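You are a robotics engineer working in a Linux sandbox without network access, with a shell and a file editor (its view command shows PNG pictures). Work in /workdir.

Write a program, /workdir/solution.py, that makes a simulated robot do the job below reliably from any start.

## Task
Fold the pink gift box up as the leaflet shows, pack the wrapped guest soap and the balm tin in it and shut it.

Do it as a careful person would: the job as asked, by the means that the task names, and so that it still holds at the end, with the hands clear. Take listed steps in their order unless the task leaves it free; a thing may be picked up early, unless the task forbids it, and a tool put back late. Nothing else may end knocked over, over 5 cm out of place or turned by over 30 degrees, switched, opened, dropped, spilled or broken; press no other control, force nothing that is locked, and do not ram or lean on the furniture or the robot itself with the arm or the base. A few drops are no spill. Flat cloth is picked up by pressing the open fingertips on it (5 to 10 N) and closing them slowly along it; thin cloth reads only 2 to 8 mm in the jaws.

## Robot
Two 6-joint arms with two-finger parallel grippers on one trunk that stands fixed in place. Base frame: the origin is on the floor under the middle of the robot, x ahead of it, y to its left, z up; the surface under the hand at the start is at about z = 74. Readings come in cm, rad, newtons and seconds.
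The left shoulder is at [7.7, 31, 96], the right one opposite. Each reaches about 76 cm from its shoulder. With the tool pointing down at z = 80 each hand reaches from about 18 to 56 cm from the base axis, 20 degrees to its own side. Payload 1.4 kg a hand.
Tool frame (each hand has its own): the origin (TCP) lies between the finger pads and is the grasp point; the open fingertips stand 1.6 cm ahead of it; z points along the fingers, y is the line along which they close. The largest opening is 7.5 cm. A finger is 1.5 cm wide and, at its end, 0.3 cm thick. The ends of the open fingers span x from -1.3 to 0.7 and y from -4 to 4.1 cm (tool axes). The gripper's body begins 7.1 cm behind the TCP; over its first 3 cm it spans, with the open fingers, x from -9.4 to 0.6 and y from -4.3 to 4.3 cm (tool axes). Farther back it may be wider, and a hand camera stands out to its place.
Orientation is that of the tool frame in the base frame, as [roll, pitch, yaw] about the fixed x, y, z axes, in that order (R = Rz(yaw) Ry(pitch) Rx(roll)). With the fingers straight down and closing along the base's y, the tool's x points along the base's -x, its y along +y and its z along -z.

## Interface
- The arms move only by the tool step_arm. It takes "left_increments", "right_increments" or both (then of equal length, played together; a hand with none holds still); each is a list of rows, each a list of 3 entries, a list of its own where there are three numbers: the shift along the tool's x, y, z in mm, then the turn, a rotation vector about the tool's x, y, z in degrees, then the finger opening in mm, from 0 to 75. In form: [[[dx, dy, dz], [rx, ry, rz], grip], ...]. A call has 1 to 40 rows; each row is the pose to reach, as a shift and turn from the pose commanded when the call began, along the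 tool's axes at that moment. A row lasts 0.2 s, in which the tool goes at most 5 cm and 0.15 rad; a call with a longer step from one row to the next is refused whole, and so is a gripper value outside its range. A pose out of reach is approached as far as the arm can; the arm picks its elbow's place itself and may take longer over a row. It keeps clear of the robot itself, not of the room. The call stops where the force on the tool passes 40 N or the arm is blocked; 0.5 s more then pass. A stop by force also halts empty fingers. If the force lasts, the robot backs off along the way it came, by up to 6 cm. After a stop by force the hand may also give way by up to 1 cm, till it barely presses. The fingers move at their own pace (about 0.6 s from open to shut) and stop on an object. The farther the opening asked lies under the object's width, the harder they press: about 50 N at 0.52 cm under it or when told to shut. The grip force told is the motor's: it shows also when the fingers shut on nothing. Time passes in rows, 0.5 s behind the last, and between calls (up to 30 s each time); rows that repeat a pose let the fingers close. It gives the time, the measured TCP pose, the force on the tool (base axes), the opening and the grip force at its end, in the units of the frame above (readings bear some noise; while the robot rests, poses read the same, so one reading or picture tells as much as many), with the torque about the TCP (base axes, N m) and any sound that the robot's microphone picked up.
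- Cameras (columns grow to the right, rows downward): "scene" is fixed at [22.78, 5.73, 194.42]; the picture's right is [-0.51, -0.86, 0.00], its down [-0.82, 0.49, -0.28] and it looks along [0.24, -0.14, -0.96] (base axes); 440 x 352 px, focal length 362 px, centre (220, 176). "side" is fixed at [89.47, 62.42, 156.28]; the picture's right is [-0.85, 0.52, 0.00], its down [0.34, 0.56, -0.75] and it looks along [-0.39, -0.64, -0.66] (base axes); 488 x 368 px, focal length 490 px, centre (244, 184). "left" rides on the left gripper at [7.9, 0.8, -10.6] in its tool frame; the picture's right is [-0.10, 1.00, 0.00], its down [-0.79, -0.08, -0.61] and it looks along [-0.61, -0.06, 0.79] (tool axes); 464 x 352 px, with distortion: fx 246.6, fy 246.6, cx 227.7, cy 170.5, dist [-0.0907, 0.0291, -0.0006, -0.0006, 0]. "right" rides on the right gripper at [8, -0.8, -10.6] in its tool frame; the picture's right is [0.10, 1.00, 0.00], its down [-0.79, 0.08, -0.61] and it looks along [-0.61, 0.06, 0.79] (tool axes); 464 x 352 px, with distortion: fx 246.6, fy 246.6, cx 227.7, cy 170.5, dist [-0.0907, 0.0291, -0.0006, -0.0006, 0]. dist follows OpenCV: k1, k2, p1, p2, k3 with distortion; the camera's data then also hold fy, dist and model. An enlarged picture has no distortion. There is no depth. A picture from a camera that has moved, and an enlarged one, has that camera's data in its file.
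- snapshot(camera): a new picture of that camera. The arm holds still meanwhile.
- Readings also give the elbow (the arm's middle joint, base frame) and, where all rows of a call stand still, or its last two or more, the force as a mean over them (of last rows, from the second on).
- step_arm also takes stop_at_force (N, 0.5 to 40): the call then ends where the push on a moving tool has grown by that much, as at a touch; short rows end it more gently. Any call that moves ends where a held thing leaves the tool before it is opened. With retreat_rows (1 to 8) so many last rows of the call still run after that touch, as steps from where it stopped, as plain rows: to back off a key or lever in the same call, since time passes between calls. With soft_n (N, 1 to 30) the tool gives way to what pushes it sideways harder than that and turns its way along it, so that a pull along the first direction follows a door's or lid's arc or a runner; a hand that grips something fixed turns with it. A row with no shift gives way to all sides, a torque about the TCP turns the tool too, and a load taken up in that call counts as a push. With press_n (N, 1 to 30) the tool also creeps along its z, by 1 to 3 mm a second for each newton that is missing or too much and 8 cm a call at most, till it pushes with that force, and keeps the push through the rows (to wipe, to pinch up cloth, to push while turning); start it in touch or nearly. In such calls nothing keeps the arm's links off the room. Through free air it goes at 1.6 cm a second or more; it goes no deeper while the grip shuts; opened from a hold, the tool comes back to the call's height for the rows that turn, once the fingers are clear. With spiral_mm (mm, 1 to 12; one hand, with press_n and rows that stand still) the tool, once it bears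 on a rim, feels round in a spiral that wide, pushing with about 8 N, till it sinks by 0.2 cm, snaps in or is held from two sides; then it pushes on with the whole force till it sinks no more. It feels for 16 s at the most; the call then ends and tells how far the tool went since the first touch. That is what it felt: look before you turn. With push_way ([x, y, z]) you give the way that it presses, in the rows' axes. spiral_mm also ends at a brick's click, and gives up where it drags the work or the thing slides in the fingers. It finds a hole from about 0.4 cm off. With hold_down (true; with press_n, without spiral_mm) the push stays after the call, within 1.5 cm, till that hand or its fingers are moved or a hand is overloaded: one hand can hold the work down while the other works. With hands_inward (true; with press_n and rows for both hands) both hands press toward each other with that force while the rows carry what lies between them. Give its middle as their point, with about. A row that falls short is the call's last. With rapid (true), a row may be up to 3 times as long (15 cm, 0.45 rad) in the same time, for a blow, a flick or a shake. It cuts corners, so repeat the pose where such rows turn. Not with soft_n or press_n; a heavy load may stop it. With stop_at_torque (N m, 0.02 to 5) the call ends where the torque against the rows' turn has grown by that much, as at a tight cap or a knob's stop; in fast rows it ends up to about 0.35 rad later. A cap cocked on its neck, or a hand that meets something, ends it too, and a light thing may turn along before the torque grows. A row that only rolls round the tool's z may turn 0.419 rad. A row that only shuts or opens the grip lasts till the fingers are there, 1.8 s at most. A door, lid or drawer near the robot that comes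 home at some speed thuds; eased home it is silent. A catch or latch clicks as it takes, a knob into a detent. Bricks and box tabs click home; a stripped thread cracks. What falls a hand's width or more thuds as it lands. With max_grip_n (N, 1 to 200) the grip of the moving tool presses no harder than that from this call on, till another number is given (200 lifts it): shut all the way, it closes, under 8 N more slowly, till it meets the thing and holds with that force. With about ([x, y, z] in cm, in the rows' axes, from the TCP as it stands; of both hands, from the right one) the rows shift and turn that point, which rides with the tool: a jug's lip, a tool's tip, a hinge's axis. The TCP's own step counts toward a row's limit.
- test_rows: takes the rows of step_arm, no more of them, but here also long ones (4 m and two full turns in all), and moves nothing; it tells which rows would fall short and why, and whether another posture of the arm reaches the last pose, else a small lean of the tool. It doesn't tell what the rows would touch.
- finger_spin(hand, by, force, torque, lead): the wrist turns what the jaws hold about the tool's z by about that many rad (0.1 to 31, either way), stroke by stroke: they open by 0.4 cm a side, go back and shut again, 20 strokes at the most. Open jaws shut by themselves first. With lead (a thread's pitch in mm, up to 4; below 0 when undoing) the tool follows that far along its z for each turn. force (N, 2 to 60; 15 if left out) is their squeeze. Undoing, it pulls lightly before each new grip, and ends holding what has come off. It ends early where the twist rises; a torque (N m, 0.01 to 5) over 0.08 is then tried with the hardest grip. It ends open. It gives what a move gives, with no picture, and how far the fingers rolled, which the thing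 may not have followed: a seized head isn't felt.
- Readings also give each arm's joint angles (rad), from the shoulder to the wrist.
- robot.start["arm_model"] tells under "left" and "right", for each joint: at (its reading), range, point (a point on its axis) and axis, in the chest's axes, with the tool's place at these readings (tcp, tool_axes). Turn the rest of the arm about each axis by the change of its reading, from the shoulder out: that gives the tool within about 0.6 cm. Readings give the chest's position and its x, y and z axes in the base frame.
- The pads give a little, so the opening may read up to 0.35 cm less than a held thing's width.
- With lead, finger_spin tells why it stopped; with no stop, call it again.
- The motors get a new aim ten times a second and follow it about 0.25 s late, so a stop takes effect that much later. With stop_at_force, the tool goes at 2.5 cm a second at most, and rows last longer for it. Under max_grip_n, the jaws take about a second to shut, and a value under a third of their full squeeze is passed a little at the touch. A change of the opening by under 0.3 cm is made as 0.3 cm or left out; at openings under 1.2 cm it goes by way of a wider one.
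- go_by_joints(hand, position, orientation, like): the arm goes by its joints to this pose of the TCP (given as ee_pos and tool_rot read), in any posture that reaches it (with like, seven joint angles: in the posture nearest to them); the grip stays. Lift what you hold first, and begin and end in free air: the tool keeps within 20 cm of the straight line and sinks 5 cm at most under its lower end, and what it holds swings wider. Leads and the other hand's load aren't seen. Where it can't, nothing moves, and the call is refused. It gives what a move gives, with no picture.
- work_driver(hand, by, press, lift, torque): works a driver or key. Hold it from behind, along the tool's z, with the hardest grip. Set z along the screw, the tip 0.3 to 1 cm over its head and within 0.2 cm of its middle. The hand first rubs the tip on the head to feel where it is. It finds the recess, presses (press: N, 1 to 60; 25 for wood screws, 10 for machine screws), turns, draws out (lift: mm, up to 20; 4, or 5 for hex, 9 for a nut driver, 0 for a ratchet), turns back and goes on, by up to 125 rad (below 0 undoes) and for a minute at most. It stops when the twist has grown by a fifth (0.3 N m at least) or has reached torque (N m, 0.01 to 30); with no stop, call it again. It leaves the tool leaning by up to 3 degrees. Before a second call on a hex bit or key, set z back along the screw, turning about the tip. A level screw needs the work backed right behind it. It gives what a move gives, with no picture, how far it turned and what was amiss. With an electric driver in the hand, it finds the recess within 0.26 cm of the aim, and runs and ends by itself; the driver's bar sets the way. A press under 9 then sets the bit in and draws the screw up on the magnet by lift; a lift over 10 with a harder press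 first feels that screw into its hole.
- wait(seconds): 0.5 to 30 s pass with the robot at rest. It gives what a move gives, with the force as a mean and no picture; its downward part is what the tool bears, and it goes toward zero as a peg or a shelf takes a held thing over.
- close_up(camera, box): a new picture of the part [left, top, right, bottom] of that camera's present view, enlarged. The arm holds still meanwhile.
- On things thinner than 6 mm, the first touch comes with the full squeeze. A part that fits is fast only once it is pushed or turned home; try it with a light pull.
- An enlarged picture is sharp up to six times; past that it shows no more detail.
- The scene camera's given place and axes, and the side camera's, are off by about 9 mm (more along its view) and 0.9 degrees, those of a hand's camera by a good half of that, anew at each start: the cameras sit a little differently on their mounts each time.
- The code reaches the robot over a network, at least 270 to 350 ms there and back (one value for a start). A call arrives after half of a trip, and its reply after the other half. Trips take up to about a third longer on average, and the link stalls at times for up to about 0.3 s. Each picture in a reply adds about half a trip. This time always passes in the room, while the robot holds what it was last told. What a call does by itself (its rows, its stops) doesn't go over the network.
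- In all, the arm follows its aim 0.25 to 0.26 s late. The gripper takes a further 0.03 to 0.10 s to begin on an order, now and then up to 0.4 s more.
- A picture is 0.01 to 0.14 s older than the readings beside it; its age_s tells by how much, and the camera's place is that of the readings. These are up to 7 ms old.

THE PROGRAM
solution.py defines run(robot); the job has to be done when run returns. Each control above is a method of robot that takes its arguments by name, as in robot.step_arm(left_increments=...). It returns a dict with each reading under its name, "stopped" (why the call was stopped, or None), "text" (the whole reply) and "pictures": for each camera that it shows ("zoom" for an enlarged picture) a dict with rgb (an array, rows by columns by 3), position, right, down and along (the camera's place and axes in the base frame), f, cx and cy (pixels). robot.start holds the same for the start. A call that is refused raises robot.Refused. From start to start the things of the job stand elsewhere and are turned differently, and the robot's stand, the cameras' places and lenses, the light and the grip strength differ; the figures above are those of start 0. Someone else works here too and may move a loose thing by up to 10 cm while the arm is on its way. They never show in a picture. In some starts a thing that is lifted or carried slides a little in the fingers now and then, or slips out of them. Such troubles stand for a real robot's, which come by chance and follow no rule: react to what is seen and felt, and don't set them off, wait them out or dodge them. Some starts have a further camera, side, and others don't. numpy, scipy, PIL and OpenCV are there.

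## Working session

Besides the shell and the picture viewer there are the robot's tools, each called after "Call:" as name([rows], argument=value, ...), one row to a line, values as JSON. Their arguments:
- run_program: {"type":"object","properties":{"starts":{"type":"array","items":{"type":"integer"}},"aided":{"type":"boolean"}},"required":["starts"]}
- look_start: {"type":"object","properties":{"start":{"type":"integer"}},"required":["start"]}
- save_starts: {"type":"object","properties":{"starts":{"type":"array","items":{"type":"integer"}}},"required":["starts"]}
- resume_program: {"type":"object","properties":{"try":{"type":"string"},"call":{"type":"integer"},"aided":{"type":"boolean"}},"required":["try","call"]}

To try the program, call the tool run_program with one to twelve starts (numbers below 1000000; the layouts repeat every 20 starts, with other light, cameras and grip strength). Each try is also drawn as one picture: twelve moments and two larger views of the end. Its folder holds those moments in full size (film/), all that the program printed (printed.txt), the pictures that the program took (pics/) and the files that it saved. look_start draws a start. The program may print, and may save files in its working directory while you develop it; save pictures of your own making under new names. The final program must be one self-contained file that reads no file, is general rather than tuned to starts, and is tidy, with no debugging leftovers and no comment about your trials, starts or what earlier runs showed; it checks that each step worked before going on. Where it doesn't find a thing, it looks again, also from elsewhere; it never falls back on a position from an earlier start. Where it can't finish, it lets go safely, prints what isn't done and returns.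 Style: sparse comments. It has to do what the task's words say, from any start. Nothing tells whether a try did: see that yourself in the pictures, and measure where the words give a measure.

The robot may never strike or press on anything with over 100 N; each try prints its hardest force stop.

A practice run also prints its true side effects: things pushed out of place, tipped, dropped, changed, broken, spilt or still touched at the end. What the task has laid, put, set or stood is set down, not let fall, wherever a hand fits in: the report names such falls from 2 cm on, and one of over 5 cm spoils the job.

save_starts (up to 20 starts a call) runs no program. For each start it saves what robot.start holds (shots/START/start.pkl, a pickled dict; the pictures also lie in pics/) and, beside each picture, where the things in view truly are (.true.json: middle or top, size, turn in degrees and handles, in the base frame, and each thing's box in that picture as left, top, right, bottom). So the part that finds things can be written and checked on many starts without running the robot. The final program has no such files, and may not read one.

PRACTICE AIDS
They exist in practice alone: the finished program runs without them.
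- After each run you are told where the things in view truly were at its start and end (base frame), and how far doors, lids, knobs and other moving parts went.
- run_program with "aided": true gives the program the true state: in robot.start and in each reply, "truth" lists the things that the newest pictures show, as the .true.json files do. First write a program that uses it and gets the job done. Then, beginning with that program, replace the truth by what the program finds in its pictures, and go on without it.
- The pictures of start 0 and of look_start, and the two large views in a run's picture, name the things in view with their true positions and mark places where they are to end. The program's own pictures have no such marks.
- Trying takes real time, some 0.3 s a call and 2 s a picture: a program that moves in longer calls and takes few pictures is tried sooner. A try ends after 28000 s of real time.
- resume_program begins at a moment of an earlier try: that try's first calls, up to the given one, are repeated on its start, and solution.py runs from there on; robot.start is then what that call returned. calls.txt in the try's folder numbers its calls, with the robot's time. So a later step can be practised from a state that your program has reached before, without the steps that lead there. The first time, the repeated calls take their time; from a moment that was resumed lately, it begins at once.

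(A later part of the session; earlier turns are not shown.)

View /tmp/m.png

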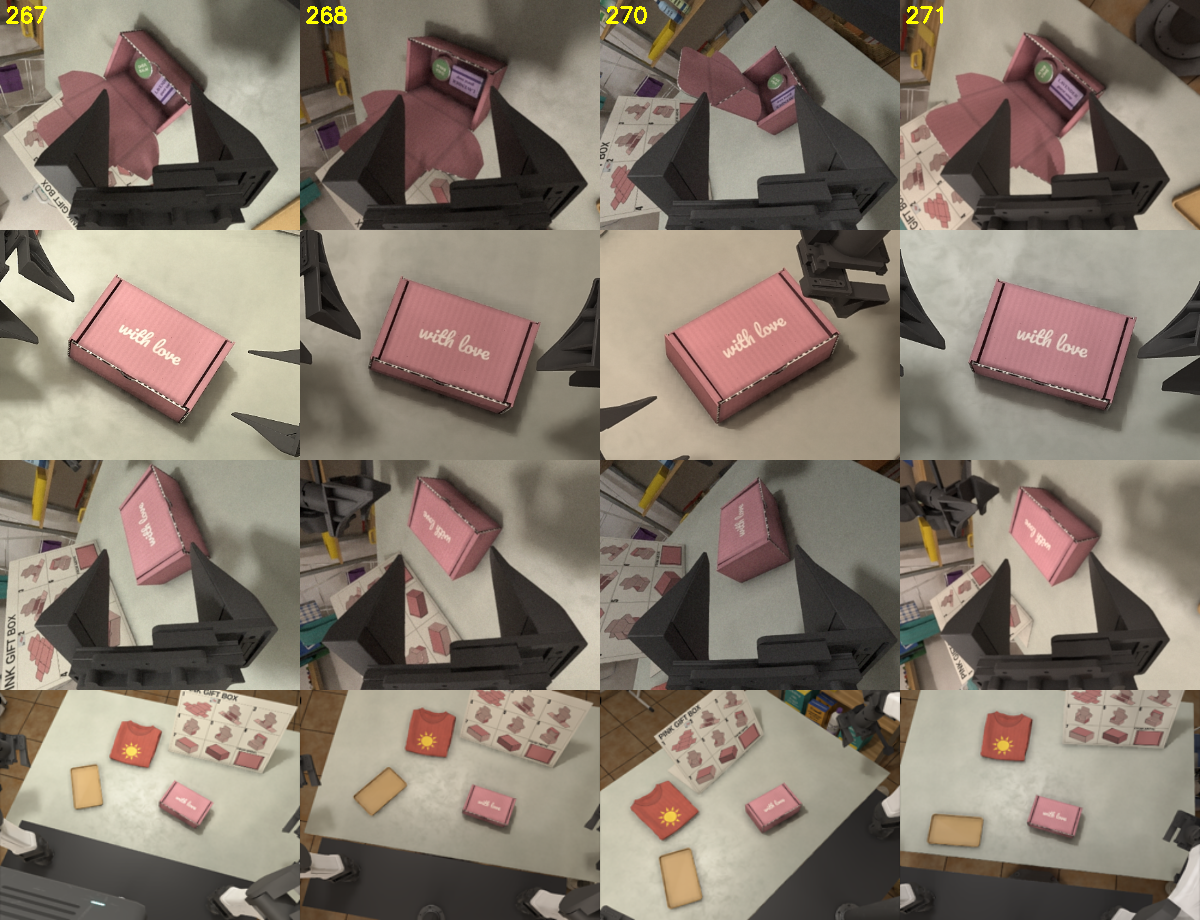

